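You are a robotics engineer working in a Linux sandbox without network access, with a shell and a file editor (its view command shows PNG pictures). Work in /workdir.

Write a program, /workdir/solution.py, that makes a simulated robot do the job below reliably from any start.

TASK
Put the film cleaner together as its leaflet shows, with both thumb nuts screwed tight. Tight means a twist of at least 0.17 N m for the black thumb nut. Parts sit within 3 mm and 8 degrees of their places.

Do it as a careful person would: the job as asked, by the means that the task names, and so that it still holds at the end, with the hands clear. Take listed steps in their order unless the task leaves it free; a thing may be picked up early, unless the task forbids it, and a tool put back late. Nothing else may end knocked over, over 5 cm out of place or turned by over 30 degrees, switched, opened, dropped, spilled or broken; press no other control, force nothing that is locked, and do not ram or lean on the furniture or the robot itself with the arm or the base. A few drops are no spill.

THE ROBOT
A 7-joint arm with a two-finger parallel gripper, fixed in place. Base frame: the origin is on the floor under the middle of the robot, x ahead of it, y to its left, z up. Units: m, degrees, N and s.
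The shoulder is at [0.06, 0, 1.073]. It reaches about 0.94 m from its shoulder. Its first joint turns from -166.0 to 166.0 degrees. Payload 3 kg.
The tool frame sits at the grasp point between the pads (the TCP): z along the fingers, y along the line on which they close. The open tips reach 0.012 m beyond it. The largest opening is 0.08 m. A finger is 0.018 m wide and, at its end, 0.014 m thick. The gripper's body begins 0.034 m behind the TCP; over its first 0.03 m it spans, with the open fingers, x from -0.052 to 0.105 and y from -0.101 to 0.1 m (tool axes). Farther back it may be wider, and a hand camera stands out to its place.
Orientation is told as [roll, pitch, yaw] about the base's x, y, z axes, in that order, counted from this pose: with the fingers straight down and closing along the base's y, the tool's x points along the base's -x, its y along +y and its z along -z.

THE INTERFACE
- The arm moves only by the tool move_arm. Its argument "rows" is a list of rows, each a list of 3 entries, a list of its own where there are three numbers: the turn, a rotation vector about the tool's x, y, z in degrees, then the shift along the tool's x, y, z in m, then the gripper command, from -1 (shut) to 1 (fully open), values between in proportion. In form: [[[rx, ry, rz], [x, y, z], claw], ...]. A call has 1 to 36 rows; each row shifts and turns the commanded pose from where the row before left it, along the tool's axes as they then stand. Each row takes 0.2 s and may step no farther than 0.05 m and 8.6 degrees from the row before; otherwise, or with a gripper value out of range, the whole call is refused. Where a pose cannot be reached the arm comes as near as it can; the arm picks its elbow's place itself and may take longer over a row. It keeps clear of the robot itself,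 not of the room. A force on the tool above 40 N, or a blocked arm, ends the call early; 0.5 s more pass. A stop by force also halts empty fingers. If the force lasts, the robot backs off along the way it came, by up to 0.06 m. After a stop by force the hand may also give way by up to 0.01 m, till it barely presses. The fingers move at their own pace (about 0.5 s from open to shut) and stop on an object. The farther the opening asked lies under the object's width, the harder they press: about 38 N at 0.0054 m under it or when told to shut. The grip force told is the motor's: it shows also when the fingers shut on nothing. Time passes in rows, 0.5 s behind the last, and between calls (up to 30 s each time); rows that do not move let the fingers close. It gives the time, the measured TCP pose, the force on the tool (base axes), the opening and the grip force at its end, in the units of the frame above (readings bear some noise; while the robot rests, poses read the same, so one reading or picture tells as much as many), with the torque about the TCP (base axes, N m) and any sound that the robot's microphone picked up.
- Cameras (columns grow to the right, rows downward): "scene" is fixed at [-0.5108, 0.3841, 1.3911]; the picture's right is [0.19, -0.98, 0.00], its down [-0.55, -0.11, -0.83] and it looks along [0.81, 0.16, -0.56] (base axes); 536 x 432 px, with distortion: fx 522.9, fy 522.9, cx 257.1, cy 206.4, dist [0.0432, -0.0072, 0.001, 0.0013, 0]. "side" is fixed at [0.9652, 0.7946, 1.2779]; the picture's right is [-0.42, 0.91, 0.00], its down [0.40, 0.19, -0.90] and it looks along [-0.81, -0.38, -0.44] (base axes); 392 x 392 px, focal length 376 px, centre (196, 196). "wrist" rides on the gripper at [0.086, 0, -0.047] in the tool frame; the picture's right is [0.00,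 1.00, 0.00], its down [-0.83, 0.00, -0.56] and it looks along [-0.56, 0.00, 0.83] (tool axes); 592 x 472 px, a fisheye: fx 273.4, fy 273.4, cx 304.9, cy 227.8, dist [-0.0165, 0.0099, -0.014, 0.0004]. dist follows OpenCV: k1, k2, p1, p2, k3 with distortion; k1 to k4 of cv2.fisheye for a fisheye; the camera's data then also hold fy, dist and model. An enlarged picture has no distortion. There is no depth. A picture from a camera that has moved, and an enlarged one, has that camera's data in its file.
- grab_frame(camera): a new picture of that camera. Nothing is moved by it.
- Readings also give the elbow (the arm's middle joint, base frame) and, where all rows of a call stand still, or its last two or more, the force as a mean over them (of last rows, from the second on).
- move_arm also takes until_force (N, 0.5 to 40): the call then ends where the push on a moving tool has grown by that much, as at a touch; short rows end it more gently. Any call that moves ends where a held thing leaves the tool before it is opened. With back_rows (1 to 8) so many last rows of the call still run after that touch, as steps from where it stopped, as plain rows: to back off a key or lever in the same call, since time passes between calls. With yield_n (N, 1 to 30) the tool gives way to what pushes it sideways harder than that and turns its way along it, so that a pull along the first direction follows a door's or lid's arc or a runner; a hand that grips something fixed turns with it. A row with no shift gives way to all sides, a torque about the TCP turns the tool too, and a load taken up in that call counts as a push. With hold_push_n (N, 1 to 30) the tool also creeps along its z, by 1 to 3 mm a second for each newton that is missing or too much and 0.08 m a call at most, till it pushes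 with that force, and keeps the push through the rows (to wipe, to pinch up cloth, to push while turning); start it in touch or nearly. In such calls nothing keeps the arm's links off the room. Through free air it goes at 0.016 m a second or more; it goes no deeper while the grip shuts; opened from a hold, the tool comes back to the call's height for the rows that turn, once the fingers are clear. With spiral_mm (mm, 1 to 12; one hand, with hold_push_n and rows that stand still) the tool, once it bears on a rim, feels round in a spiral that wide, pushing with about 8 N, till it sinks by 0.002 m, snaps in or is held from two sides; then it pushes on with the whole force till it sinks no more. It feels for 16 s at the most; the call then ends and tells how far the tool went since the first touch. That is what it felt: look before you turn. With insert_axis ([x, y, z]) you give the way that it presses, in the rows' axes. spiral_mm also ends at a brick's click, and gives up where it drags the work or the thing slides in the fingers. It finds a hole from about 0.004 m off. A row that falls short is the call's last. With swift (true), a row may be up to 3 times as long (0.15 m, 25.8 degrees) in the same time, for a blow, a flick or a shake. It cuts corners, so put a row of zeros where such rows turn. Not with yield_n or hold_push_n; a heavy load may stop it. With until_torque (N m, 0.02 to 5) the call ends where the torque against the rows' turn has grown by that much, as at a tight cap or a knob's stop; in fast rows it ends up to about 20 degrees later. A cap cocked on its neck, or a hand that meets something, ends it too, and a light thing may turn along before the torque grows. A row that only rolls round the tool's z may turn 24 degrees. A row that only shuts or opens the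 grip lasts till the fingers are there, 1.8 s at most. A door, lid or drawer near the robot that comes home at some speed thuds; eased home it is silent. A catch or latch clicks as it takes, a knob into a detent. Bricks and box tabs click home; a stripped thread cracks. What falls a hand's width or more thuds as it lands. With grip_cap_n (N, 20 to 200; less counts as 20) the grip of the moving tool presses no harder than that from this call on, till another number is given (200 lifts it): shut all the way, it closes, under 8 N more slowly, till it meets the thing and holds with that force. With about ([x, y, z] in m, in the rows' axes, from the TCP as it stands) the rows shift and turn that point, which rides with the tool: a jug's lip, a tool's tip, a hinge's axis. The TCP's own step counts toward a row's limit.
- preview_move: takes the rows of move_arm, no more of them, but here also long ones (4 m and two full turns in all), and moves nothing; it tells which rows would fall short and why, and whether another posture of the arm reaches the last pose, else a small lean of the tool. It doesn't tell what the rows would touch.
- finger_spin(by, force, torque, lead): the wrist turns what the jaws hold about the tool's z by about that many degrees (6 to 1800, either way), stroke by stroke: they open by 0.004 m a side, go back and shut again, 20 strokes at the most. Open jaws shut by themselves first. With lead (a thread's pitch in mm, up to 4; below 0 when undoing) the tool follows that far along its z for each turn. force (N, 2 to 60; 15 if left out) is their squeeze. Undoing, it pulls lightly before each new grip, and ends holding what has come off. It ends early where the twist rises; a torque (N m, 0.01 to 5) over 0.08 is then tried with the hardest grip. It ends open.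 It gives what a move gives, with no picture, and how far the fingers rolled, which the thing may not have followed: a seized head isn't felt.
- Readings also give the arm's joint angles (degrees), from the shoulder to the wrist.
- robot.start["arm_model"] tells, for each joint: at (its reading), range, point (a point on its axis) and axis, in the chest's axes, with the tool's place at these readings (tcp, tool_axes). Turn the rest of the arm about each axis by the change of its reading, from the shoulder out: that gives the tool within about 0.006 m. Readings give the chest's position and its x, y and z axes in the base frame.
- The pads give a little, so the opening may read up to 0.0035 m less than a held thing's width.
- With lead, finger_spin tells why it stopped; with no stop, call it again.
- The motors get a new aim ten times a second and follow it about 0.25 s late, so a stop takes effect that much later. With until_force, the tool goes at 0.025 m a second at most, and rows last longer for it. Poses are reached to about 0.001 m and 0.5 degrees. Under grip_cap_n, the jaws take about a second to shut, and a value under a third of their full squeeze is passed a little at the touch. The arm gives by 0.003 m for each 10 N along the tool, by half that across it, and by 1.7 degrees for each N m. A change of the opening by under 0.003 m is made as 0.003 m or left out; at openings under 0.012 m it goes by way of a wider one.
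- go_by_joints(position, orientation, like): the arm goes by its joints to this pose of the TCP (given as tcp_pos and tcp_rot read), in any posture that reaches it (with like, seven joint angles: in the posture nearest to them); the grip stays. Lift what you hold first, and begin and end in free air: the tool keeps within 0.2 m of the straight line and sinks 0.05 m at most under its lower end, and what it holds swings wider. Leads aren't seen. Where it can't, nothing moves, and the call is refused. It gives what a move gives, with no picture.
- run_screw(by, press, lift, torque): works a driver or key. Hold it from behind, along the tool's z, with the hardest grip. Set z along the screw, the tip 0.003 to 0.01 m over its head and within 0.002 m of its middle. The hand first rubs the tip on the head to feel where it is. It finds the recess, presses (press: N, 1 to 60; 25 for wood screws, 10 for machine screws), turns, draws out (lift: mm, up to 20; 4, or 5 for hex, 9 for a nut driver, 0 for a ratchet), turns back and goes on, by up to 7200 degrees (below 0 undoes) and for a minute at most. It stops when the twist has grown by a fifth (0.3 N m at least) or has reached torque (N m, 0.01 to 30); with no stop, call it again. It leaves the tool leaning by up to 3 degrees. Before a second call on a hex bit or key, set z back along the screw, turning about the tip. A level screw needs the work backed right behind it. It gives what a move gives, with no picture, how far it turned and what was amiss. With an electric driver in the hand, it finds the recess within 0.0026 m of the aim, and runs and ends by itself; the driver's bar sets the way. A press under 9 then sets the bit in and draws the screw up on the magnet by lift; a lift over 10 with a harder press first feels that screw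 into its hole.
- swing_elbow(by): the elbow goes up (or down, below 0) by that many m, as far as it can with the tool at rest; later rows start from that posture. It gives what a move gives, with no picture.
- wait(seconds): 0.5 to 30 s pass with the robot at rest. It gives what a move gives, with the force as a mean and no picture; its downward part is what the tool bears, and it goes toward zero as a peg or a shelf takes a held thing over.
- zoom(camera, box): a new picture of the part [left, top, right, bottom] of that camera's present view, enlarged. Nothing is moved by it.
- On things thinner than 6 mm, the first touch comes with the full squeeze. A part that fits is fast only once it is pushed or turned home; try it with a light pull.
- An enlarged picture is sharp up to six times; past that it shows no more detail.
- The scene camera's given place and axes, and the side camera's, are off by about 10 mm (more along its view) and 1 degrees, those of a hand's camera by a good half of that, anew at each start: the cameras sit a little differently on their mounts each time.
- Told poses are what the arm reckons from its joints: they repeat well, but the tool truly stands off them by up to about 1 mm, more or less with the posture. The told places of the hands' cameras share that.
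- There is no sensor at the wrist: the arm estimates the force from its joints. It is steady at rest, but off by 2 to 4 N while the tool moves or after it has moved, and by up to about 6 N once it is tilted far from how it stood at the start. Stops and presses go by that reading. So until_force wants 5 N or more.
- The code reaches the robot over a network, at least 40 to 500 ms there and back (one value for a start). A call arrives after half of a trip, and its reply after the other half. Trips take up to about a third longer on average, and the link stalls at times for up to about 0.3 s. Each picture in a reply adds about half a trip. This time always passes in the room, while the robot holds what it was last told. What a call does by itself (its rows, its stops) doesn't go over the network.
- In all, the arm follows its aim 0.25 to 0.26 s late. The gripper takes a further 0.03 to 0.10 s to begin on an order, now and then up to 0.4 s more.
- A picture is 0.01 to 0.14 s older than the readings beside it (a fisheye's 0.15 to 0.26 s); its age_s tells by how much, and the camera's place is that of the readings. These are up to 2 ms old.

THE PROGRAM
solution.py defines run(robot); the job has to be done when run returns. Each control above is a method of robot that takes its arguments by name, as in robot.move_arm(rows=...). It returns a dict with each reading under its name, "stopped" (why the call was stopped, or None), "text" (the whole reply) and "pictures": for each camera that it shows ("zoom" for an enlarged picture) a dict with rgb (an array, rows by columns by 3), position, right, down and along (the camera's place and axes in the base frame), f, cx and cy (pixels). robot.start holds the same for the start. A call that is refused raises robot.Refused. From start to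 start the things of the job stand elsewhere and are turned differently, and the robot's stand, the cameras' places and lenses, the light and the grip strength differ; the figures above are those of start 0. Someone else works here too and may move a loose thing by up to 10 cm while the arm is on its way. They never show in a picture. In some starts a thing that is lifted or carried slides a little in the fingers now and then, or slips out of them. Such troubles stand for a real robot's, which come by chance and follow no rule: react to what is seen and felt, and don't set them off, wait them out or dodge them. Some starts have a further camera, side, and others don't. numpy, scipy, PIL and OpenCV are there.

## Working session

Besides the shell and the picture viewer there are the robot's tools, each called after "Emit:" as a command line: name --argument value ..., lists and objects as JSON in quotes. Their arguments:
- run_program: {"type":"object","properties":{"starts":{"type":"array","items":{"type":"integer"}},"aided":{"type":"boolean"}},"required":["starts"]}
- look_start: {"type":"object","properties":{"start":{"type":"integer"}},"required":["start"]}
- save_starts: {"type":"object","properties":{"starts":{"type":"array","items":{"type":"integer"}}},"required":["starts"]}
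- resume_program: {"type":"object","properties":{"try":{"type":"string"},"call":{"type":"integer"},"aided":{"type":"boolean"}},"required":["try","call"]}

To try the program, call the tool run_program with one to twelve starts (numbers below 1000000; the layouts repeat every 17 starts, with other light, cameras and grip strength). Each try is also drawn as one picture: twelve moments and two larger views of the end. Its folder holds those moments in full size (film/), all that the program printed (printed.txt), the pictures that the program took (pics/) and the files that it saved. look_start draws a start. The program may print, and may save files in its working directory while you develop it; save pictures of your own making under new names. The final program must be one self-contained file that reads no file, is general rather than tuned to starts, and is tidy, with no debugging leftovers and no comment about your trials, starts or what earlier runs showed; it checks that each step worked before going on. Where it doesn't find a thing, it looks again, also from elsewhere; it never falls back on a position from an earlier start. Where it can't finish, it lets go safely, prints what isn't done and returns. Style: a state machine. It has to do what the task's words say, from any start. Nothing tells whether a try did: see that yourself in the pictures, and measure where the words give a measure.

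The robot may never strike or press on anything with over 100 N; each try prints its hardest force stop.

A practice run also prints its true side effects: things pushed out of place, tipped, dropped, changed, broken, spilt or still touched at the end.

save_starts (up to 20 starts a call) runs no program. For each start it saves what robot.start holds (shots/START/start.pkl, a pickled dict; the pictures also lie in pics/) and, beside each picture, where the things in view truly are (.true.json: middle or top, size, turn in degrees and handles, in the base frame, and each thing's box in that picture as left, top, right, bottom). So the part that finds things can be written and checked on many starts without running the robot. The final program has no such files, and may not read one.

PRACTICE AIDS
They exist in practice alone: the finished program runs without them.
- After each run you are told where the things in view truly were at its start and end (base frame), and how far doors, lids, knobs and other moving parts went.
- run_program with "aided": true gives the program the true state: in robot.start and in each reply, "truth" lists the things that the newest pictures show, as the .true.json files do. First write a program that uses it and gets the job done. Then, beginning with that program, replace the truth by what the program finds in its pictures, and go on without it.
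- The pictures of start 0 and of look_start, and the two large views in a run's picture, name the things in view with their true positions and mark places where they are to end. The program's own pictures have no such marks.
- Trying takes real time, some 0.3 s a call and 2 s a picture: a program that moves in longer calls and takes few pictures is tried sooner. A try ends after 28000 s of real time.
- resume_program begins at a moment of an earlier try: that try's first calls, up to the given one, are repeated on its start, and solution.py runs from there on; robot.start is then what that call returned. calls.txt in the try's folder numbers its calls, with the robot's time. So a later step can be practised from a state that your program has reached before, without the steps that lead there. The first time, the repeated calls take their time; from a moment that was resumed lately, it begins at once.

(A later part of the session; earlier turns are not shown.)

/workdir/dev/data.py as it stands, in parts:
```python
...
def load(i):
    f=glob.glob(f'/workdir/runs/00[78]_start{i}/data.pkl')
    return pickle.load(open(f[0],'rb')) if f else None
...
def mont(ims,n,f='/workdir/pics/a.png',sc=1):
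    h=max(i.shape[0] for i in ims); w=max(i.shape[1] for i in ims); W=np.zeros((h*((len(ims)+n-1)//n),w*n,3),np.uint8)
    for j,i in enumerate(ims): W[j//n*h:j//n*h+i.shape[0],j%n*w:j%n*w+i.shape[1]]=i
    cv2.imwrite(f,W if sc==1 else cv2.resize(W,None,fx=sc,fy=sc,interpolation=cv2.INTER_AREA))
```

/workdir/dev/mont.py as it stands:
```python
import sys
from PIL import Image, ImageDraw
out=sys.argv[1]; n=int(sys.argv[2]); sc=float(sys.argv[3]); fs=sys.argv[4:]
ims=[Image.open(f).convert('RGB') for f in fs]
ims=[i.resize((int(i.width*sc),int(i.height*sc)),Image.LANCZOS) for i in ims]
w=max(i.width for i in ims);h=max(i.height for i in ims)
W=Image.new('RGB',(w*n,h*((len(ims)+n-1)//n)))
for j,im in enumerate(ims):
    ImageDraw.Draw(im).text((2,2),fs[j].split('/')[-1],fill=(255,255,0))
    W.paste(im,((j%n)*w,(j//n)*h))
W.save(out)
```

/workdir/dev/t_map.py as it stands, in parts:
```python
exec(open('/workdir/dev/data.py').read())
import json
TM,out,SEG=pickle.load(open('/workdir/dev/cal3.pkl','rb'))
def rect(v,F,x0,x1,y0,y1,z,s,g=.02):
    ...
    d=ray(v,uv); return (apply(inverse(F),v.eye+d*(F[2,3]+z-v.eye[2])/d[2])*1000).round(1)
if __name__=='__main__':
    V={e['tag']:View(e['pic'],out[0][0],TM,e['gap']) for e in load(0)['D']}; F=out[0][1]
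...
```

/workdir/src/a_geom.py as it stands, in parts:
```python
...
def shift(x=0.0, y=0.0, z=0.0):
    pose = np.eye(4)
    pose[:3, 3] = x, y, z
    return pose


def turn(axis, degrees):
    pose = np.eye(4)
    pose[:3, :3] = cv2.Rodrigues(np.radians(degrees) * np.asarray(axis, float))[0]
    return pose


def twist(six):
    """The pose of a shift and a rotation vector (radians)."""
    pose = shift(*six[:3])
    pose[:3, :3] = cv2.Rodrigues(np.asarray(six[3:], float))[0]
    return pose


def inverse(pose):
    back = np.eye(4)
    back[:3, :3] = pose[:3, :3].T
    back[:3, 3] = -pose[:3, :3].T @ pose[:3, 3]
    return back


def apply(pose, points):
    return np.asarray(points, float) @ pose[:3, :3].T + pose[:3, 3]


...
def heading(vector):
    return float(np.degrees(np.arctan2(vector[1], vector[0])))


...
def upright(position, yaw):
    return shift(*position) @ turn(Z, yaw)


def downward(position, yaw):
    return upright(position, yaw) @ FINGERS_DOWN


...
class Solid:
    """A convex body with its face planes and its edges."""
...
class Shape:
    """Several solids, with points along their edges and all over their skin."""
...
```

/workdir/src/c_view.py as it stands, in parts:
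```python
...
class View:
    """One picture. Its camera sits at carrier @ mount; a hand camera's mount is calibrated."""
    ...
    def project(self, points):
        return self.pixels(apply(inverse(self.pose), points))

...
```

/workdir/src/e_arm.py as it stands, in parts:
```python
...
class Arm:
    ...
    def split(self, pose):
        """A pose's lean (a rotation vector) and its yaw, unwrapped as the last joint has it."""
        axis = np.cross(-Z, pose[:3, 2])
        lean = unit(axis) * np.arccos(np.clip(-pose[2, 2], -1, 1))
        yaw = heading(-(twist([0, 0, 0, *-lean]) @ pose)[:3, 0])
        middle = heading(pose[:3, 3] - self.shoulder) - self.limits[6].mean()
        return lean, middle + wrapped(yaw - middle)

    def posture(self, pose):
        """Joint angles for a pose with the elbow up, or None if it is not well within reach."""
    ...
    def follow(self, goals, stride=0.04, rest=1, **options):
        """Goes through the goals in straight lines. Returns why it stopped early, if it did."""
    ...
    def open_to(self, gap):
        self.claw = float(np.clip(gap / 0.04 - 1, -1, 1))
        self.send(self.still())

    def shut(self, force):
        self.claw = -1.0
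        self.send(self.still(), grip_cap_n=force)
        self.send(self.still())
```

```bash
cd /workdir && cat > dev/t_lay.py <<'E'
exec(open('/workdir/dev/data.py').read())
import json
TM,out,SEG=pickle.load(open('/workdir/dev/cal3.pkl','rb'))
def truth(i):
    T={}
    for f in glob.glob(f'/workdir/shots/{i}/pics/*.true.json'):
        for t in json.load(open(f))['things']: T[(t['name'],tuple(t['centre']))]=t
    d=load(i)
    if d:
        for e in d['D']:
            tt=e['truth']
            if tt:
                for t in (tt if isinstance(tt,list) else sum([v['things'] if isinstance(v,dict) else v for v in tt.values()],[])): T[(t['name'],tuple(t['centre']))]=t
    return list(T.values())
if __name__=='__main__':
    ims=[]
    for i in out:
        F=out[i][1]; im=np.full((330,420,3),255,np.uint8)
        def P(p): return np.round(np.c_[(np.array(p)[:,0]+.3)*560,(.33-np.array(p)[:,1])*560]).astype(np.int32)
        def R(x0,x1,y0,y1,c,T=np.eye(4),fill=True):
            q=P(apply(T,[[x0,y0,0],[x1,y0,0],[x1,y1,0],[x0,y1,0]]))
            cv2.fillPoly(im,[q],c) if fill else None; cv2.polylines(im,[q],True,(0,0,0))
        R(-.104,.104,-.0376,.0376,(160,120,90)); R(.143,.277,-.077,.108,(200,215,220)); R(.31,.35,.01,.1,(200,215,220)); R(-.257,-.19,-.007,.168,(200,215,220)); R(-.252,-.221,-.165,-.025,(200,215,220))
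        sh=apply(inverse(F),[.06,0,1.07]); cv2.circle(im,tuple(map(int,P([sh])[0])),int(.79*560),(0,0,255))
        for t in sorted(truth(i),key=lambda t:t['centre'][2]):
            T=inverse(F)@upright(t['centre'],t['yaw']); s=np.array(t['size'])/2
            c={'white':(255,255,255),'blue':(255,80,0),'red':(0,0,255),'yellow':(0,220,255),'black':(0,0,0)}.get(t['name'].split()[0])
            if c is None: print(i,t['name'],T[:3,3],heading(T[:3,0]),t['size']); continue
            R(-s[0],s[0],-s[1],s[1],c,T)
            if abs(T[2,3]-s[2])>.002: cv2.putText(im,'%d'%round(1000*(T[2,3]-s[2])),tuple(map(int,P([T[:3,3]])[0])),0,.45,(0,140,0),2)
        cv2.putText(im,str(i),(5,20),0,.7,(0,0,0)); ims.append(im)
    mont(ims,4)
E
python3 dev/t_lay.py | head -40
```

```text
0 purple blade fuse [-0.2334 -0.0446  0.0152] -0.03492182721655892 [0.019, 0.005, 0.019]
0 purple blade fuse [-0.2334 -0.0786  0.0152] -0.03492182721655892 [0.019, 0.005, 0.019]
0 purple blade fuse [-0.2334 -0.1126  0.0152] -0.03492182721655892 [0.019, 0.005, 0.019]
0 green driver card [-0.2203  0.0104  0.0262] -0.03492182721655892 [0.034, 0.008, 0.044]
0 green driver card [-0.2203  0.0444  0.0262] -0.03492182721655892 [0.034, 0.008, 0.044]
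0 green driver card [-0.2203  0.1124  0.0262] -0.03492182721655892 [0.034, 0.008, 0.044]
0 film cleaner leaflet [0.0359 0.3192 0.1332] -0.03492182721655892 [0.42, 0.193, 0.265]
1 purple blade fuse [-0.2349 -0.0445  0.0149] -0.015086699616522885 [0.019, 0.005, 0.019]
1 purple blade fuse [-0.2349 -0.0785  0.0149] -0.015086699616522885 [0.019, 0.005, 0.019]
1 purple blade fuse [-0.2349 -0.1125  0.0149] -0.015086699616522885 [0.019, 0.005, 0.019]
1 green driver card [-0.2219  0.0105  0.0259] -0.015086699616522885 [0.034, 0.008, 0.044]
1 green driver card [-0.2218  0.0445  0.0259] -0.015086699616522885 [0.034, 0.008, 0.044]
1 green driver card [-0.2218  0.1125  0.0259] -0.015086699616522885 [0.034, 0.008, 0.044]
1 green driver card [-0.2218  0.1465  0.0259] -0.015086699616522885 [0.034, 0.008, 0.044]
1 film cleaner leaflet [0.0802 0.3084 0.1329] -0.015086699616522885 [0.42, 0.193, 0.265]
2 purple blade fuse [-0.2368 -0.0462  0.0145] 0.3949935104121325 [0.019, 0.005, 0.019]
2 purple blade fuse [-0.2366 -0.0801  0.0145] 0.3949935104121325 [0.019, 0.005, 0.019]
2 green driver card [-0.2245  0.009   0.0255] 0.3949935104121325 [0.034, 0.008, 0.044]
2 green driver card [-0.2247  0.043   0.0255] 0.3949935104121325 [0.034, 0.008, 0.044]
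2 green driver card [-0.2245  0.1116  0.0255] 0.3949935104121325 [0.034, 0.008, 0.044]
2 green driver card [-0.2247  0.1455  0.0255] 0.3949935104121325 [0.034, 0.008, 0.044]
2 film cleaner leaflet [0.1412 0.3071 0.1325] 3.394993510412128 [0.42, 0.193, 0.265]
3 purple blade fuse [-0.2344 -0.0429  0.0149] 0.03315023991059416 [0.019, 0.005, 0.019]
3 purple blade fuse [-0.2344 -0.0769  0.0149] 0.03315023991059416 [0.019, 0.005, 0.019]
3 green driver card [-0.2214  0.0461  0.0259] 0.03315023991059416 [0.034, 0.008, 0.044]
3 green driver card [-0.2214  0.0121  0.0259] 0.03315023991059416 [0.034, 0.008, 0.044]
3 green driver card [-0.2215  0.1141  0.0259] 0.03315023991059416 [0.034, 0.008, 0.044]
3 green driver card [-0.2215  0.1481  0.0259] 0.03315023991059416 [0.034, 0.008, 0.044]
3 film cleaner leaflet [0.0804 0.3103 0.1329] 0.03315023991059416 [0.42, 0.193, 0.265]
4 purple blade fuse [-0.2355 -0.0433  0.0152] 0.057605755958051466 [0.019, 0.005, 0.019]
4 purple blade fuse [-0.2355 -0.0773  0.0152] 0.057605755958051466 [0.019, 0.005, 0.019]
4 green driver card [-0.2226  0.0117  0.0262] 0.057605755958051466 [0.034, 0.008, 0.044]
4 green driver card [-0.2226  0.0457  0.0262] 0.057605755958051466 [0.034, 0.008, 0.044]
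4 green driver card [-0.2227  0.1137  0.0262] 0.057605755958051466 [0.034, 0.008, 0.044]
4 green driver card [-0.2227  0.1477  0.0262] 0.057605755958051466 [0.034, 0.008, 0.044]
4 film cleaner leaflet [0.0631 0.312  0.1332] 0.057605755958051466 [0.42, 0.193, 0.265]
5 purple blade fuse [-0.2336 -0.0444  0.0151] -0.1253167949396376 [0.019, 0.005, 0.019]
5 purple blade fuse [-0.2337 -0.0783  0.0151] -0.1253167949396376 [0.019, 0.005, 0.019]
5 green driver card [-0.2207  0.0107  0.0261] -0.1253167949396376 [0.034, 0.008, 0.044]
5 green driver card [-0.2207  0.0447  0.0261] -0.1253167949396376 [0.034, 0.008, 0.044]Exception ignored on flushing sys.stdout:
BrokenPipeError: [Errno 32] Broken pipe
```

View /workdir/pics/a.png

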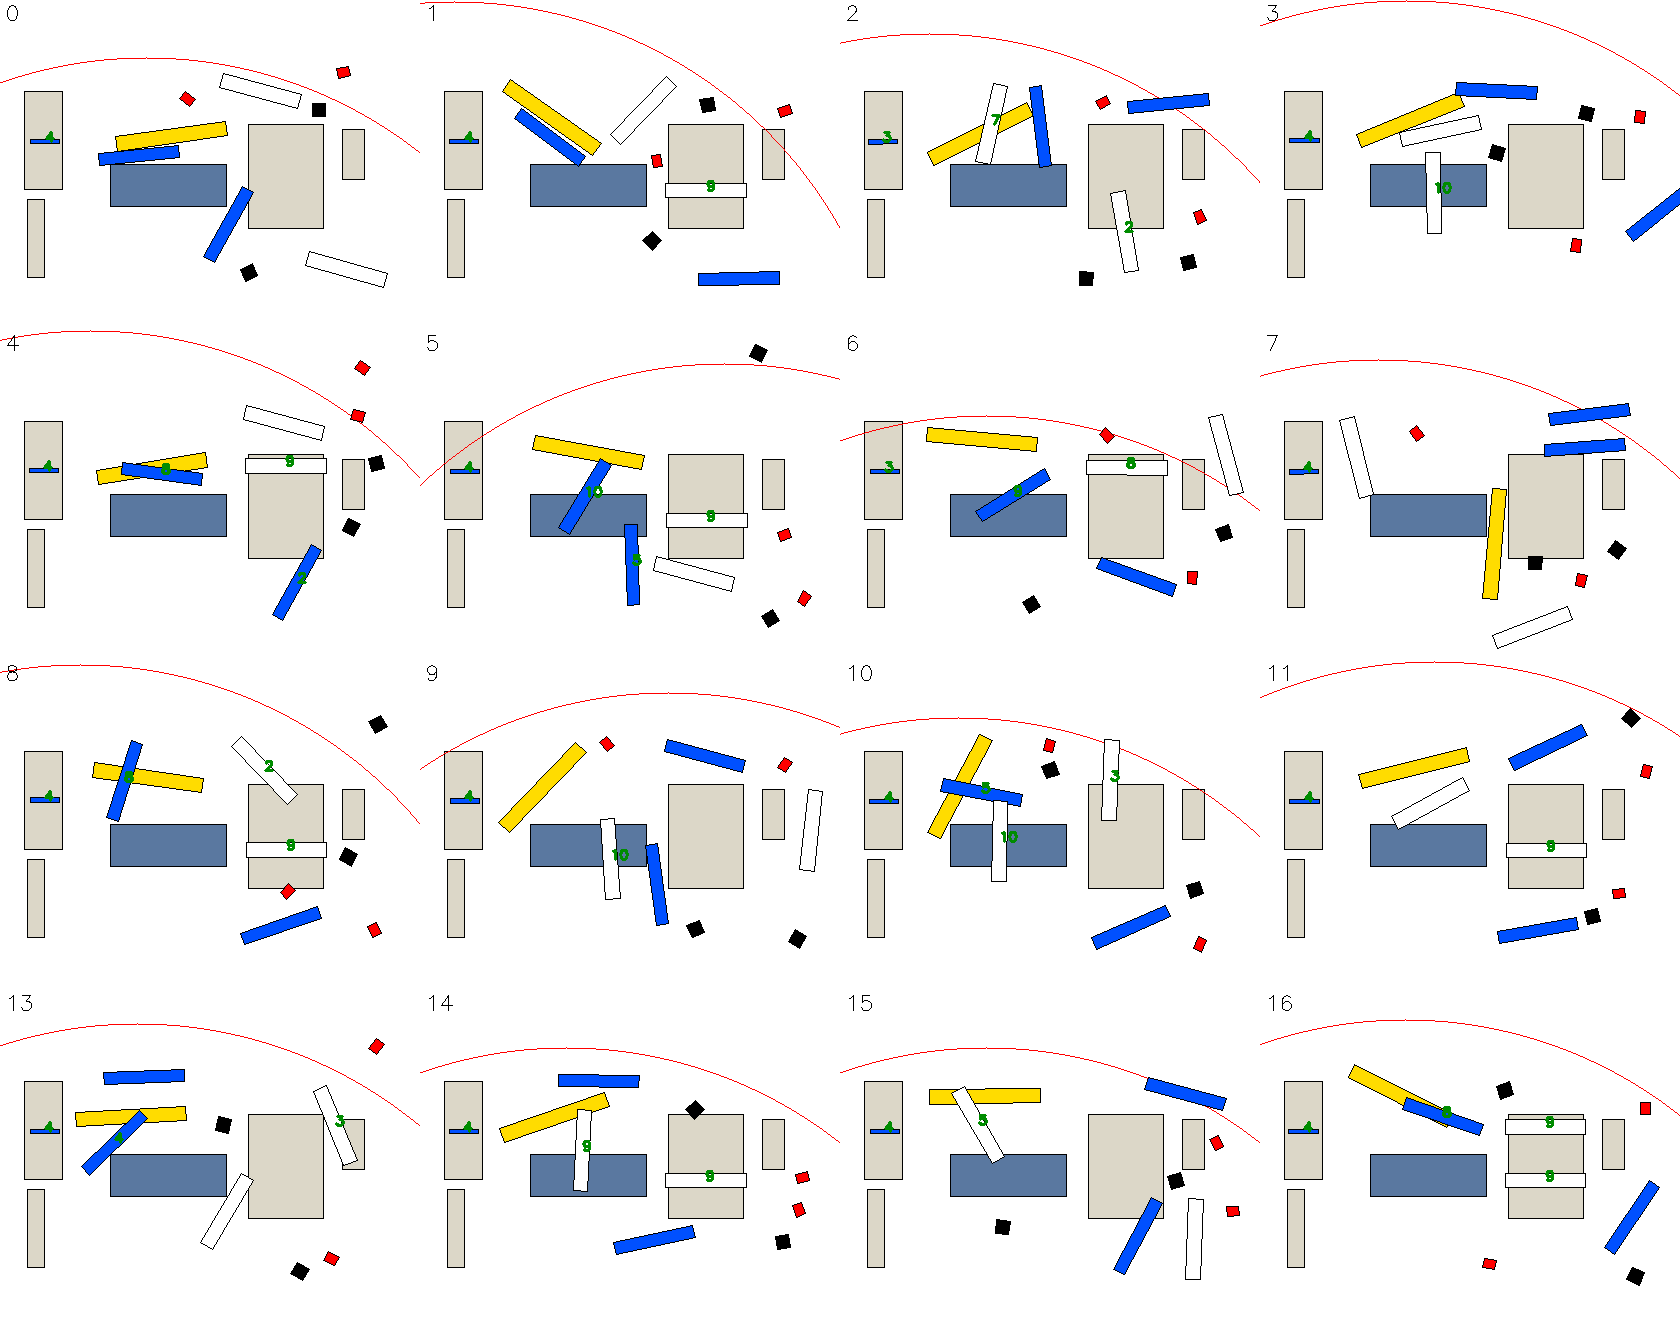

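```bash
cd /workdir && python3 dev/mont.py pics/a.png 3 1 runs/003_start0/pics/007_zoom.png runs/003_start0/pics/009_zoom.png runs/005_start0/pics/069_zoom.png runs/005_start0/pics/072_zoom.png runs/005_start0/pics/055_zoom.png runs/005_start0/pics/062_zoom.png
```

```text
(no output)
```

View /workdir/pics/a.png

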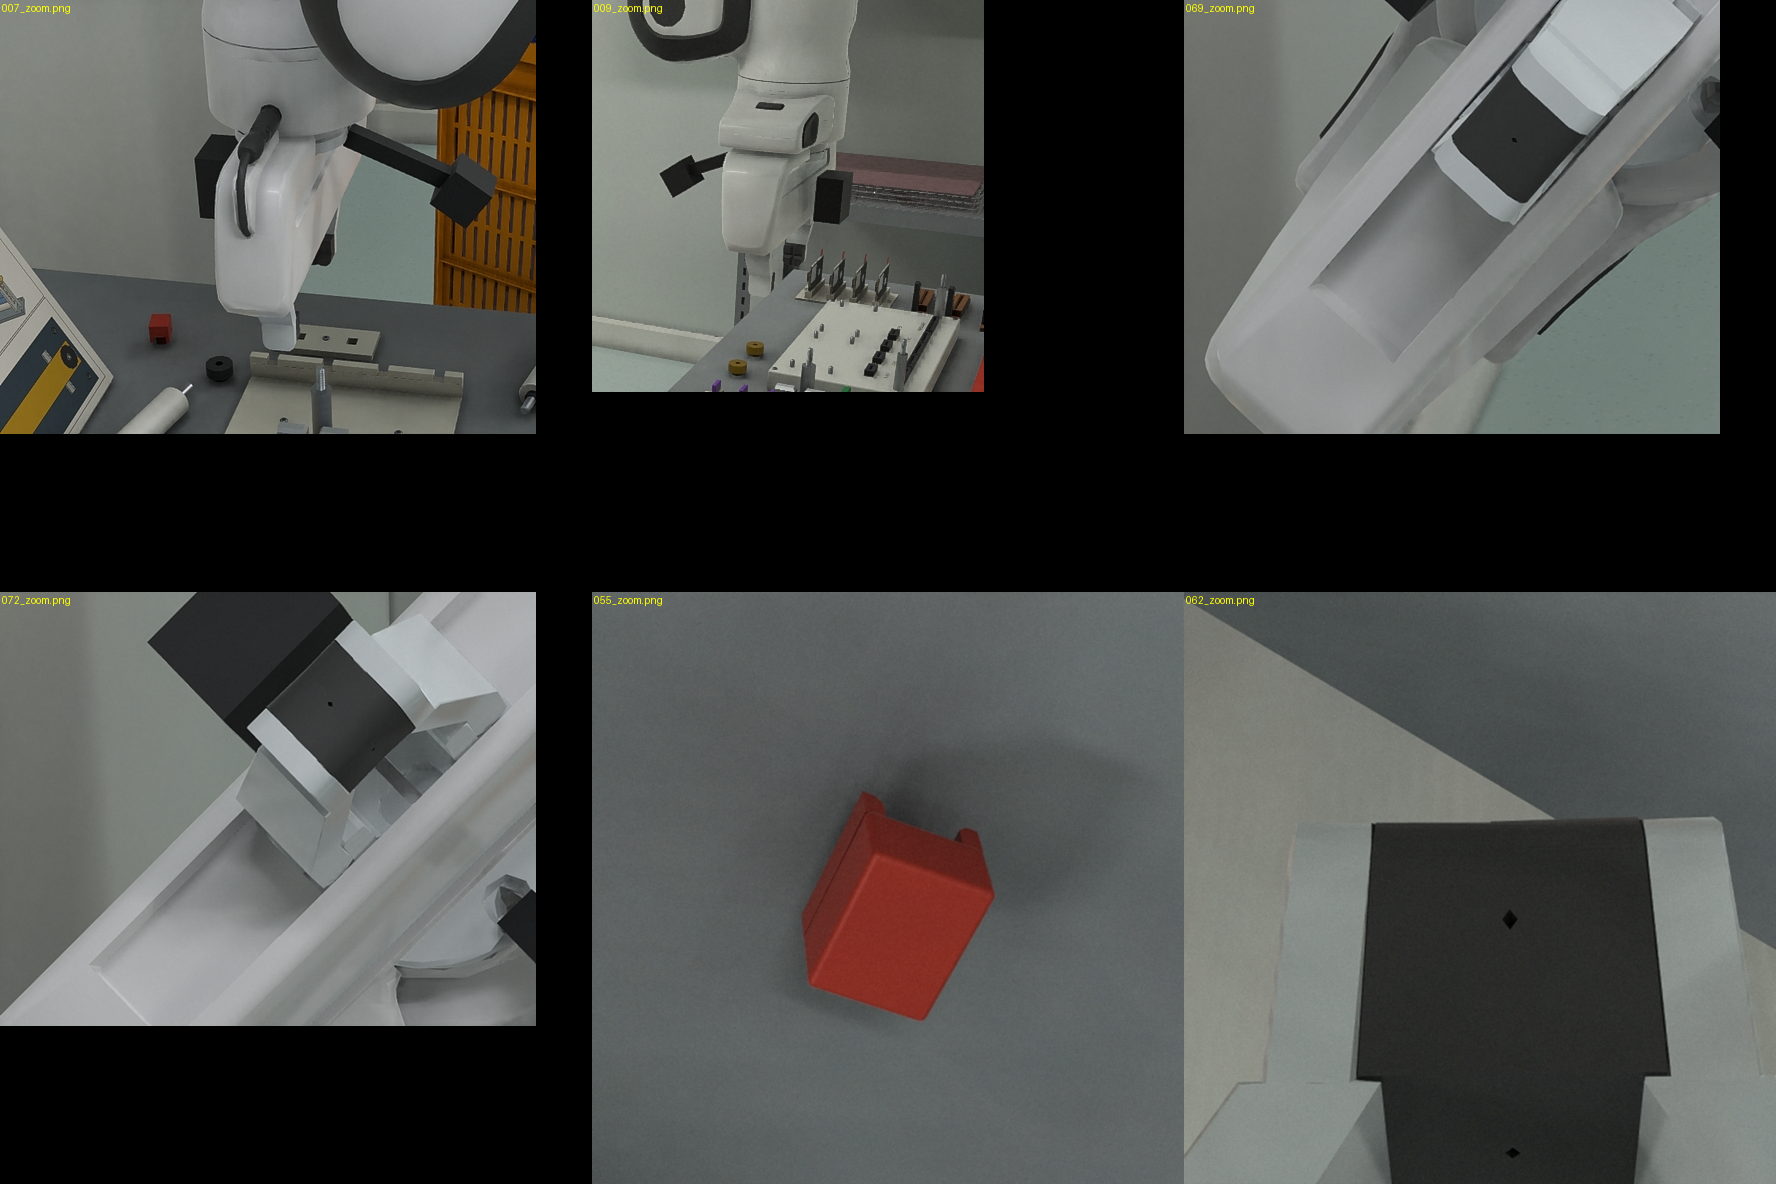

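```bash
cd /workdir && ls runs/005_start0; tail -25 runs/005_start0/calls.txt | cut -c1-260; cat runs/005_start0/printed.txt | tail -20 | cut -c1-250; python3 - <<'E'
import pickle
d=pickle.load(open('/workdir/runs/007_start0/data.pkl','rb'))
print(type(d['start'].get('truth')), str(d['start'].get('truth'))[:600]); print(d['start'].keys()); print(d['D'][1]['reading'])
E
```

```text
calls.txt
film
film.png
pics
printed.txt
solution.py
39 32.1 s wait
40 32.1 s zoom
41 33.3 s move_arm
42 36.2 s move_arm
43 37.1 s move_arm
44 38.5 s move_arm
45 39.5 s move_arm
46 40.5 s wait
47 40.6 s grab_frame
48 40.7 s zoom
49 41.7 s move_arm
50 44.1 s move_arm
51 45.1 s move_arm
52 46.1 s wait
53 46.2 s grab_frame
54 46.3 s zoom
55 48.9 s move_arm
56 51.0 s move_arm
57 54.6 s move_arm
58 55.7 s wait
59 55.7 s grab_frame
60 55.8 s zoom
61 57.2 s move_arm
62 58.3 s wait
63 58.3 s zoom
grip 1 0.08 0.2 [0.1, 0.8, -1.6]
0.08
grip 0 0.04 0.1 [-0.1, 0.7, -1.5]
0.04
grip -0.5 0.0201 0.1 [0.0, 0.7, -1.4]
0.0201
grip -1 0.0 29.1 [0.1, 0.8, -1.6]
0.0
grip 1 0.08 0.0 [0.1, 0.7, -1.4]
go [0.411 0.763 0.9  ] [ 0.  0. 11.] -> [0.402, 0.7297, 0.8998] [-0.2, 0.0, 18.7] [-0.7, 1.2, -0.1] 0.08 None []
go [0.411 0.763 0.9  ] [  0.   0. 101.] -> [0.4019, 0.7301, 0.9] [-0.1, 0.0, 25.6] [-2.3, 0.0, -0.6] 0.08 None []
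grip 0 0.04 0.1 [-2.3, 0.1, -0.7]
go [0.411 0.763 0.8  ] [  0.   0. 101.] -> [0.4016, 0.7307, 0.8903] [-0.1, 0.0, 32.4] [-0.7, 2.0, 0.4] 0.04 None []
go [0.411 0.763 0.767] [  0.   0. 101.] -> [0.402, 0.7313, 0.8815] [0.0, -0.1, 37.8] [-0.5, 2.3, -1.3] 0.04 None []
grip -1 0.0 22.1 [-0.4, 2.3, -1.4]
go [0.411 0.763 0.85 ] [  0.   0. 101.] -> [0.4014, 0.7326, 0.8779] [0.1, -0.2, 44.4] [-1.6, 1.2, -1.3] 0.0 None []
go [0.35 0.6  1.05] [  0.   0. 101.] -> [0.3501, 0.5999, 1.0503] [0.1, 0.1, 101.1] [-0.5, 1.1, -2.8] 0.0 None []
go [0.1  0.5  1.15] [  0.   0. 130.] -> [0.0993, 0.4996, 1.1491] [-0.4, -0.2, 130.0] [1.3, 1.7, -1.5] 0.0 None []
go [0.   0.5  1.15] [103.  -39.3  81.7] -> [0.0004, 0.5009, 1.1495] [102.7, -39.0, 82.0] [0.6, 3.2, -0.1] 0.0 None []
go [0.   0.5  1.15] [132.4 -31.8  64.3] -> [0.0009, 0.4998, 1.1498] [133.0, -32.0, 63.5] [1.0, 0.1, -1.0] 0.0 None []
<class 'list'> [{'name': 'white adhesive roll', 'centre': [0.416, 0.41, 0.753], 'size': [0.144, 0.026, 0.026], 'yaw': 164.0, 'tilt': 6, 'foot_top_z': [0.739, 0.767]}, {'name': 'blue tacky roll', 'centre': [0.205, 0.491, 0.751], 'size': [0.144, 0.022, 0.022], 'yaw': 61.0, 'tilt': 141, 'foot_top_z': [0.735, 0.766]}, {'name': 'blue tacky roll', 'centre': [0.046, 0.614, 0.751], 'size': [0.144, 0.022, 0.022], 'yaw': -174.0, 'tilt': 75, 'foot_top_z': [0.737, 0.764]}, {'name': 'white adhesive roll', 'centre': [0.262, 0.729, 0.753], 'size': [0.144, 0.026, 0.026], 'yaw': 165.0, 'tilt': 6, 'foot_top_z': [0.739, 0.767]
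dict_keys(['stopped', 'text', 't', 'tcp_pos', 'tcp_rot', 'wrist_force', 'torque', 'finger_gap', 'grip_force', 'joint angles', 'elbow', 'chest position', 'chest axes', 'truth', 'pictures', 'arm_model'])
{'stopped': None, 't': 6.0, 'tcp_pos': [0.1124, 0.5401, 1.0402], 'tcp_rot': [0.0, 20.1, 90.0], 'wrist_force': [0.4, 1.6, -0.7], 'mean force': [0.46, 1.73, -0.68], 'torque': [-0.2, -0.08, 0.01], 'finger_gap': 0.0, 'grip_force': 23.9, 'joint angles': [60.6, 14.2, 26.7, 103.7, -7.1, 83.8, -0.2], 'elbow': [0.1011, 0.148, 1.3611], "joints allow a turn about the tool's z of": [120.0, -240.0], 'chest position': [0.0001, 0.0001, 1.073], 'chest axes': [[1.0, 0.0, 0.0], [0.0, 1.0, 0.0], [0.0, 0.0, 1.0]], 'truth': [{'name': 'white adhesive roll', 'centre': [0.416, 0.41, 0.753], 'size': [0.144, 0.026, 0.026], 'yaw': 164.0, 'tilt': 6, 'foot_top_z': [0.739, 0.767]}, {'name': 'blue tacky roll', 'centre': [0.205, 0.491, 0.751], 'size': [0.144, 0.022, 0.022], 'yaw': 61.0, 'tilt': 141, 'foot_top_z': [0.735, 0.766]}, {'name': 'blue tacky roll', 'centre': [0.046, 0.614, 0.751], 'size': [0.144, 0.022, 0.022], 'yaw': -174.0, 'tilt': 75, 'foot_top_z': [0.737, 0.764]}, {'name': 'white adhesive roll', 'centre': [0.262, 0.729, 0.753], 'size': [0.144, 0.026, 0.026], 'yaw': 165.0, 'tilt': 6, 'foot_top_z': [0.739, 0.767]}, {'name': 'red pressure block', 'centre': [0.132, 0.715, 0.752], 'size': [0.017, 0.022, 0.024], 'yaw': -130.0, 'tilt': 0, 'foot_top_z': [0.74, 0.764]}, {'name': 'red pressure block', 'centre': [0.411, 0.763, 0.752], 'size': [0.017, 0.022, 0.024], 'yaw': -79.0, 'tilt': 0, 'foot_top_z': [0.74, 0.764]}, {'name': 'yellow bridge', 'centre': [0.103, 0.648, 0.744], 'size': [0.198, 0.026, 0.008], 'yaw': 8.0, 'tilt': 0, 'foot_top_z': [0.74, 0.748]}, {'name': 'black thumb nut', 'centre': [0.242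, 0.405, 0.747], 'size': [0.024, 0.024, 0.015], 'yaw': -66.0, 'tilt': 0, 'foot_top_z': [0.74, 0.755]}, {'name': 'black thumb nut', 'centre': [0.367, 0.695, 0.747], 'size': [0.024, 0.024, 0.015], 'yaw': 90.0, 'tilt': 0, 'foot_top_z': [0.74, 0.755]}, {'name': 'green driver card', 'centre': [-0.122, 0.571, 0.766], 'size': [0.034, 0.008, 0.044], 'yaw': 0.0, 'tilt': 3, 'foot_top_z': [0.744, 0.788]}, {'name': 'green driver card', 'centre': [-0.122, 0.605, 0.766], 'size': [0.034, 0.008, 0.044], 'yaw': 0.0, 'tilt': 3, 'foot_top_z': [0.744, 0.788]}, {'name': 'blue pattern card', 'centre': [-0.122, 0.639, 0.766], 'size': [0.052, 0.008, 0.044], 'yaw': 0.0, 'tilt': 3, 'foot_top_z': [0.744, 0.788]}, {'name': 'purple blade fuse', 'centre': [-0.135, 0.516, 0.755], 'size': [0.019, 0.005, 0.019], 'yaw': 0.0, 'tilt': 0, 'foot_top_z': [0.745, 0.764]}, {'name': 'green driver card', 'centre': [-0.122, 0.673, 0.766], 'size': [0.034, 0.008, 0.044], 'yaw': 0.0, 'tilt': 3, 'foot_top_z': [0.744, 0.788]}, {'name': 'purple blade fuse', 'centre': [-0.135, 0.482, 0.755], 'size': [0.019, 0.005, 0.019], 'yaw': 0.0, 'tilt': 0, 'foot_top_z': [0.745, 0.764]}, {'name': 'purple blade fuse', 'centre': [-0.135, 0.448, 0.755], 'size': [0.019, 0.005, 0.019], 'yaw': 0.0, 'tilt': 0, 'foot_top_z': [0.745, 0.764]}]}
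```

```bash
cd /workdir && cat > dev/x.py <<'E'
import pickle,glob
for _f in sorted(glob.glob('/workdir/src/[a-e]*.py')): exec(compile(open(_f).read(),_f,'exec'))
np.set_printoptions(precision=4,suppress=True,linewidth=170)
TM,CAL,SEG=pickle.load(open('/workdir/dev/cal3.pkl','rb'))
class Ex:
    def __init__(s,robot): s.r=robot; s.a=Arm(robot); s.D={}
    def pic(s,tag,cam='wrist',box=None):
        r=s.r.grab_frame(camera=cam) if box is None else s.r.zoom(camera=cam,box=[int(b) for b in box])
        s.D[tag]=dict(pic=list(r['pictures'].values())[0],gap=s.a.gap,pose=s.a.pose,truth=r.get('truth'))
        cv2.imwrite(tag+'.png',s.D[tag]['pic']['rgb'][...,::-1]); return r
    def scene(s,tag,p,half,cam='scene'):
        v=View(s.r.start['pictures'][cam]); u=v.project(np.array(p)); h=half*v.f/np.linalg.norm(p-v.eye)
        u=np.clip(u,h+1,v.size-h-1)
        return s.pic(tag,cam,[u[0]-h,u[1]-h,u[0]+h,u[1]+h])
    def truth(s,name=None):
        t=s.r.grab_frame(camera='scene')['truth']
        return [x for x in t if name is None or name in x['name']]
    def go(s,*T,**k):
        st=s.a.follow(T,**k)
        if st: print('STOP',st,s.a.reading['text'][:300])
        return st
    def say(s,tag,F=np.eye(4)):
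        r=s.a.reading; print(tag,(inverse(F)@s.a.pose)[:3,3]*1000,r['wrist_force'],r['torque'],r['finger_gap'],r['grip_force'],r['stopped'],r.get('sound'))
    def save(s): pickle.dump(s.D,open('data.pkl','wb'))
E
cat > solution.py <<'E'
exec(open('/workdir/dev/x.py').read())
def run(robot):
    e=Ex(robot); a=e.a
    v=View(robot.start['pictures']['scene']); C=v.pose
    P=apply(C,[0.03,0.05,0.42])
    side=np.eye(4); side[:3]=np.c_[C[:3,0],-C[:3,2],C[:3,1],P]
    up=downward([0.1,0.5,1.1],90)
    e.go(up)
    for k,yw in enumerate((0,-90,-180)):
        T=side@turn(Z,yw); print(a.split(T),a.posture(T)); e.go(T); e.scene('hand%d'%k,apply(T,[0,0,-.06]),.14)
    e.go(up)
    under=np.eye(4); P2=apply(C,[0.05,0.08,0.40])
    parts=[('block',[0.132,0.715,0.757],-130+180,.045),('nut',[0.242,0.405,0.7535],90,.05),('white',[0.416,0.41,0.755],164-180,.05),('blue',[0.205,0.491,0.753],61,.045),('bridge',[0.150,0.655,0.7535],8,.045)]
    for name,p,yaw,gap in parts[:4]:
        G=downward(p,yaw)
        if name=='blue': G=downward(p,yaw+180)@shift(-0.01)
        H=shift(0,0,1.0-p[2])@G
        a.open_to(gap); e.go(H,G@shift(0,0,-.08)); e.pic(name+'_a',box=[205,110,405,310])
        e.go(G,stride=.02); e.pic(name+'_b',box=[175,200,435,460]); a.shut(30); e.say(name+' shut')
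        e.go(H); e.say('up'); e.pic(name+'_c',box=[175,200,435,460]); e.pic(name+'_d')
        e.go(up)
        for k,yw in enumerate((0,-90)):
            T=side@turn(Z,yw); e.go(T); e.scene(name+'_s%d'%k,T[:3,3],.09 if name in('white','blue') and k==0 else .037)
        if name in('block','nut'):
            for k,ang in enumerate((50,80)):
                T=side@turn(X,-ang); e.go(T); e.scene(name+'_u%d'%k,T[:3,3],.037)
            e.go(side)
        e.go(up,H); e.go(shift(0,0,.001)@G); a.open_to(gap); e.go(H)
    e.save()
E
```

```text
(no output)
```

Emit:
run_program --starts '[0]' --aided true

```text
start 0: the program ran to its end; ended at 169 s after 96 calls; force stops 2, the hardest at 91 N; side effects: none; picture: runs/009_start0/film.png
truly, at the start (base frame, m): white adhesive roll middle [0.416, 0.41, 0.753], turned 164.0 degrees; blue tacky roll middle [0.205, 0.491, 0.751], turned 61.0 degrees; blue tacky roll middle [0.046, 0.614, 0.751], turned -174.0 degrees; white adhesive roll middle [0.262, 0.729, 0.753], turned 165.0 degrees; red pressure block middle [0.132, 0.715, 0.752], turned -130.0 degrees; red pressure block middle [0.411, 0.763, 0.752], turned -79.0 degrees; yellow bridge middle [0.103, 0.648, 0.744], turned 8.0 degrees; black thumb nut middle [0.242, 0.405, 0.747], turned -66.0 degrees; black thumb nut middle [0.367, 0.695, 0.747], turned 90.0 degrees
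truly, at the end (base frame, m): white adhesive roll middle [0.122, 0.485, 0.758], turned -117.0 degrees; blue tacky roll middle [0.205, 0.491, 0.751], turned 61.0 degrees; blue tacky roll middle [0.046, 0.614, 0.751], turned -174.0 degrees; white adhesive roll middle [0.262, 0.729, 0.753], turned 165.0 degrees; red pressure block middle [0.133, 0.713, 0.752], turned -130.0 degrees; red pressure block middle [0.411, 0.763, 0.752], turned -79.0 degrees; yellow bridge middle [0.103, 0.648, 0.744], turned 8.0 degrees; black thumb nut middle [0.243, 0.404, 0.747], turned -67.0 degrees; black thumb nut middle [0.367, 0.695, 0.747], turned 90.0 degrees; green driver card middle [-0.122, 0.571, 0.766], turned 0.0 degrees; green driver card middle [-0.122, 0.605, 0.766], turned 0.0 degrees; purple blade fuse middle [-0.135, 0.482, 0.755], turned 0.0 degrees; purple blade fuse middle [-0.135, 0.516, 0.755], turned 0.0 degrees; purple blade fuse middle [-0.135, 0.448, 0.755], turned 0.0 degrees; purple blade fuse middle [-0.135, 0.414, 0.755], turned 0.0 degrees; blue pattern card middle [-0.122, 0.639, 0.766], turned 0.0 degrees
(array([-0.1122,  0.5852,  0.    ]), np.float64(100.85837323249858)) [110.6762 -15.4582   0.     133.3205  38.8887  61.8503  -8.9585]
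(array([-0.1122,  0.5852,  0.    ]), np.float64(190.85837323249856)) [110.6843 -15.4554   0.     133.297   38.8341  61.9132 -98.9145]
(array([-0.1122,  0.5852,  0.    ]), np.float64(280.8583732324986)) [ 110.6961  -15.4867    0.      133.3355   38.7795   61.8583 -188.883 ]
block shut [132.8 714.4 757. ] [-0.1, 1.0, -0.5] [-0.18, -0.19, -0.01] 0.022 30.0 None None
up [ 133.   713.9 1000. ] [-0.1, 0.5, -1.2] [0.09, -0.08, 0.0] 0.022 31.0 None None
nut shut [242.5 403.3 753.6] [-1.9, 0.2, -0.5] [0.07, -0.29, 0.07] 0.0217 31.0 None None
up [ 242.2  403.3 1000.2] [-1.9, 0.7, -2.5] [-0.02, -0.3, 0.01] 0.0217 31.2 None None
white shut [416.8 407.4 756.3] [-0.4, 1.5, -1.7] [-0.17, -0.17, -0.09] 0.0251 27.9 None None
up [ 415.7  407.4 1001. ] [-0.4, 0.2, -2.7] [0.05, -0.32, -0.01] 0.0251 27.0 None None
STOP stopped in row 3: the held thing left the tool; the commanded pose is now the measured one t: 110.4
tcp_pos: [0.006, 0.4713, 1.1055]
tcp_rot: [10.8, 1.4, 93.3]
wrist_force: [-1.2, 1.4, -1.5]
torque: [-0.09, -0.15, 0.11]
finger_gap: 0.0
grip_force: 13.3
joint angles: [74.4, -13.8, 17.1, 128.0, 15.9, 67.9, -8.6]
elbow: [0.0371, 0.0069, 1.399]
joints allow a turn about the tool's z of: [130.
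STOP stopped in row 5: the force on the tool passed its limit at 40 N (the readings are from after the stop); the commanded pose is now the measured one t: 138.9
tcp_pos: [0.2003, 0.4821, 0.7629]
tcp_rot: [0.0, 0.1, -118.8]
wrist_force: [-0.9, 2.1, -0.9]
torque: [-0.24, -0.16, 0.0]
finger_gap: 0.045
grip_force: 0.0
joint angles: [65.6, 28.4, 6.6, 134.5, -10.6, 17.3, -159.7]
elbow: [0.143, 0.207, 1.312]
joints allow a turn about the tool's z of: [320
blue shut [200.2 482.3 763.3] [-1.2, 0.9, 2.7] [-0.49, -0.07, 0.0] 0.0201 29.5 None None
up [ 200.2  483.  1000.9] [-1.9, 0.7, -3.3] [0.02, -0.29, -0.03] 0.0201 28.9 None None
STOP stopped in row 8: the force on the tool passed its limit at 91 N (the readings are from after the stop); the commanded pose is now the measured one t: 165.8
tcp_pos: [0.1988, 0.4824, 0.7632]
tcp_rot: [0.2, -0.1, -119.0]
wrist_force: [-2.2, 0.3, -0.8]
torque: [0.09, -0.37, -0.1]
finger_gap: 0.0205
grip_force: 28.7
joint angles: [65.4, 28.4, 6.9, 134.4, -11.4, 17.9, -158.6]
elbow: [0.1439, 0.206, 1.3121]
joints allow a turn about the tool's z of:
```

```bash
cd /workdir/runs/009_start0 && ls; python3 ../../dev/mont.py ../../pics/a.png 4 0.85 hand0.png hand1.png hand2.png block_s0.png block_s1.png block_u0.png block_u1.png nut_s0.png nut_s1.png nut_u0.png nut_u1.png blue_s0.png
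```

```text
block_a.png
block_b.png
block_c.png
block_d.png
block_s0.png
block_s1.png
block_u0.png
block_u1.png
blue_a.png
blue_b.png
blue_c.png
blue_d.png
blue_s0.png
blue_s1.png
calls.txt
data.pkl
film
film.png
hand0.png
hand1.png
hand2.png
nut_a.png
nut_b.png
nut_c.png
nut_d.png
nut_s0.png
nut_s1.png
nut_u0.png
nut_u1.png
pics
printed.txt
solution.py
white_a.png
white_b.png
white_c.png
white_d.png
white_s0.png
white_s1.png
```

View /workdir/pics/a.png

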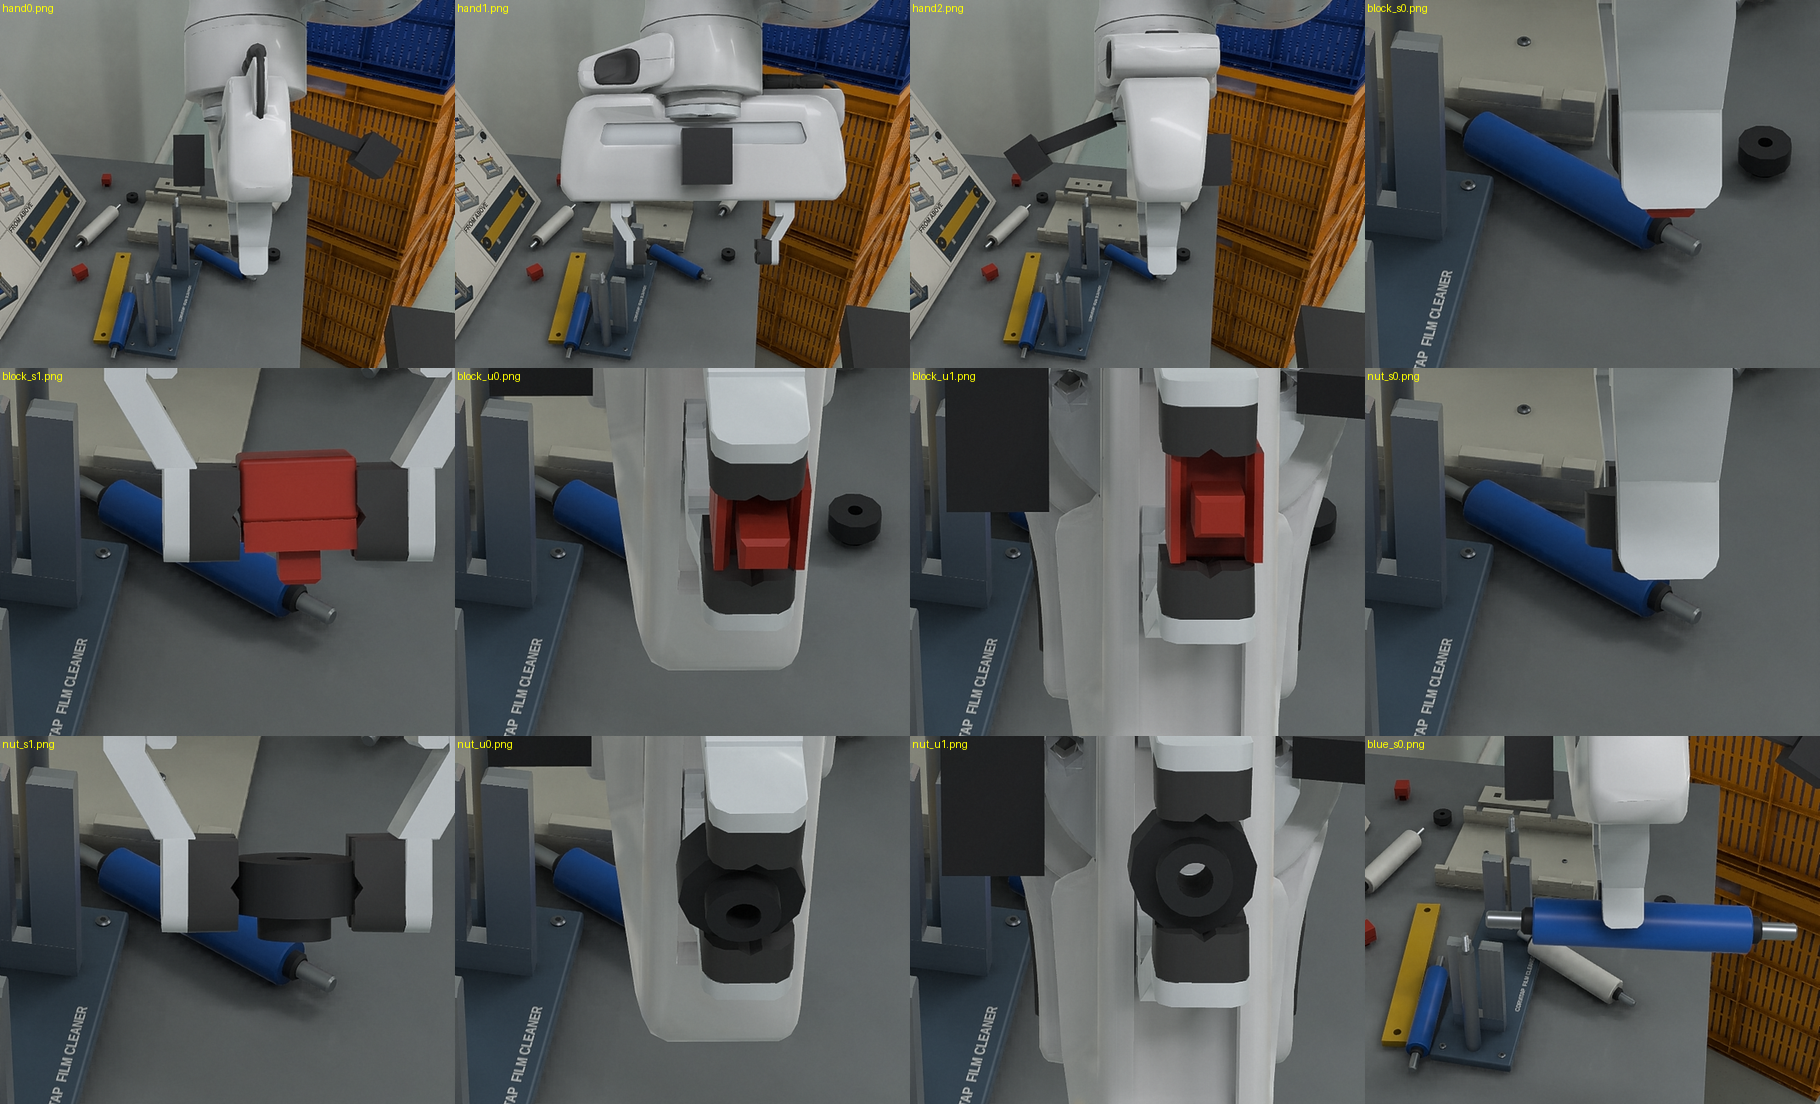

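```bash
cd /workdir
cat > dev/t_hand.py <<'E'
exec(open('/workdir/dev/t_map.py').read().split("if __name__")[0])
D=pickle.load(open('/workdir/runs/009_start0/data.pkl','rb'))
# scene camera correction from the frame + fingers
F=out[0][1]
def finger(gap):
    s=[]
    for sg in(-1,1):
        ys=lambda *a:[sg*(gap/2+v) for v in a]
        s+=[box((-.0088,.0088),ys(0,.0143),(-.0065,.0112)),Solid(list(itertools.product((-.0088,.0088),ys(.008,.0161),(-.0065,)))+list(itertools.product((-.0105,.0105),ys(.017,.0255),(-.024,))))]
    return Shape(s)
V={k:View(D[k]['pic']) for k in('hand0','hand1','hand2','block_s1','nut_s1','block_s0','blue_s0','blue_s1')}
C0=V['hand0'].pose
S=[(V[k],FRAME,lambda c:inverse(C0@twist(c))@F) for k in('hand0','block_s1','blue_s0')]
c,s=fit(S,[.01]*3+[.02]*3,[.02,.012,.008,.005,.003]); print(c,s)
C1=C0@twist(c)
S=[(V[k],FRAME,lambda c:inverse(C1@twist(c))@F) for k in('hand0','block_s1','blue_s0')]+[(V[k],finger(D[k]['gap']),lambda c,k=k:inverse(C1@twist(c))@D[k]['pose']) for k in V]*3
c,s=fit(S,[.01]*3+[.02]*3,[.008,.005,.003,.002,.001,.001]); print(c,s); C=C1@twist(c)
for v in V.values(): v.carrier=C
pickle.dump(C,open('/workdir/dev/scene0.pkl','wb'))
def plane(k,ax,d,u0,u1,z0,z1,s,g=.02):
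    T=D[k]['pose']; M=np.eye(4)
    M[:3,0]=X if ax=='y' else Y; M[:3,1]=-Z; M[:3,2]=Y if ax=='y' else X
    return rect(V[k],T@M,u0,u1,z0,z1,d,s,g)
if __name__=='__main__':
  mont([plane('hand0','y',0,-.12,.12,-.02,.2,.0003),plane('hand1','x',0,-.12,.12,-.02,.2,.0003),plane('hand2','y',0,-.12,.12,-.02,.2,.0003),plane('blue_s0','y',0,-.10,.08,-.03,.05,.00022,.01)],2)
E
python3 dev/t_hand.py
```

```text
[ 0.0166  0.0027 -0.0033  0.0026 -0.0191 -0.0007] 0.40929044721113694
[-0.0024  0.001  -0.0088  0.0041  0.0025 -0.0041] 0.3043006163702425
```

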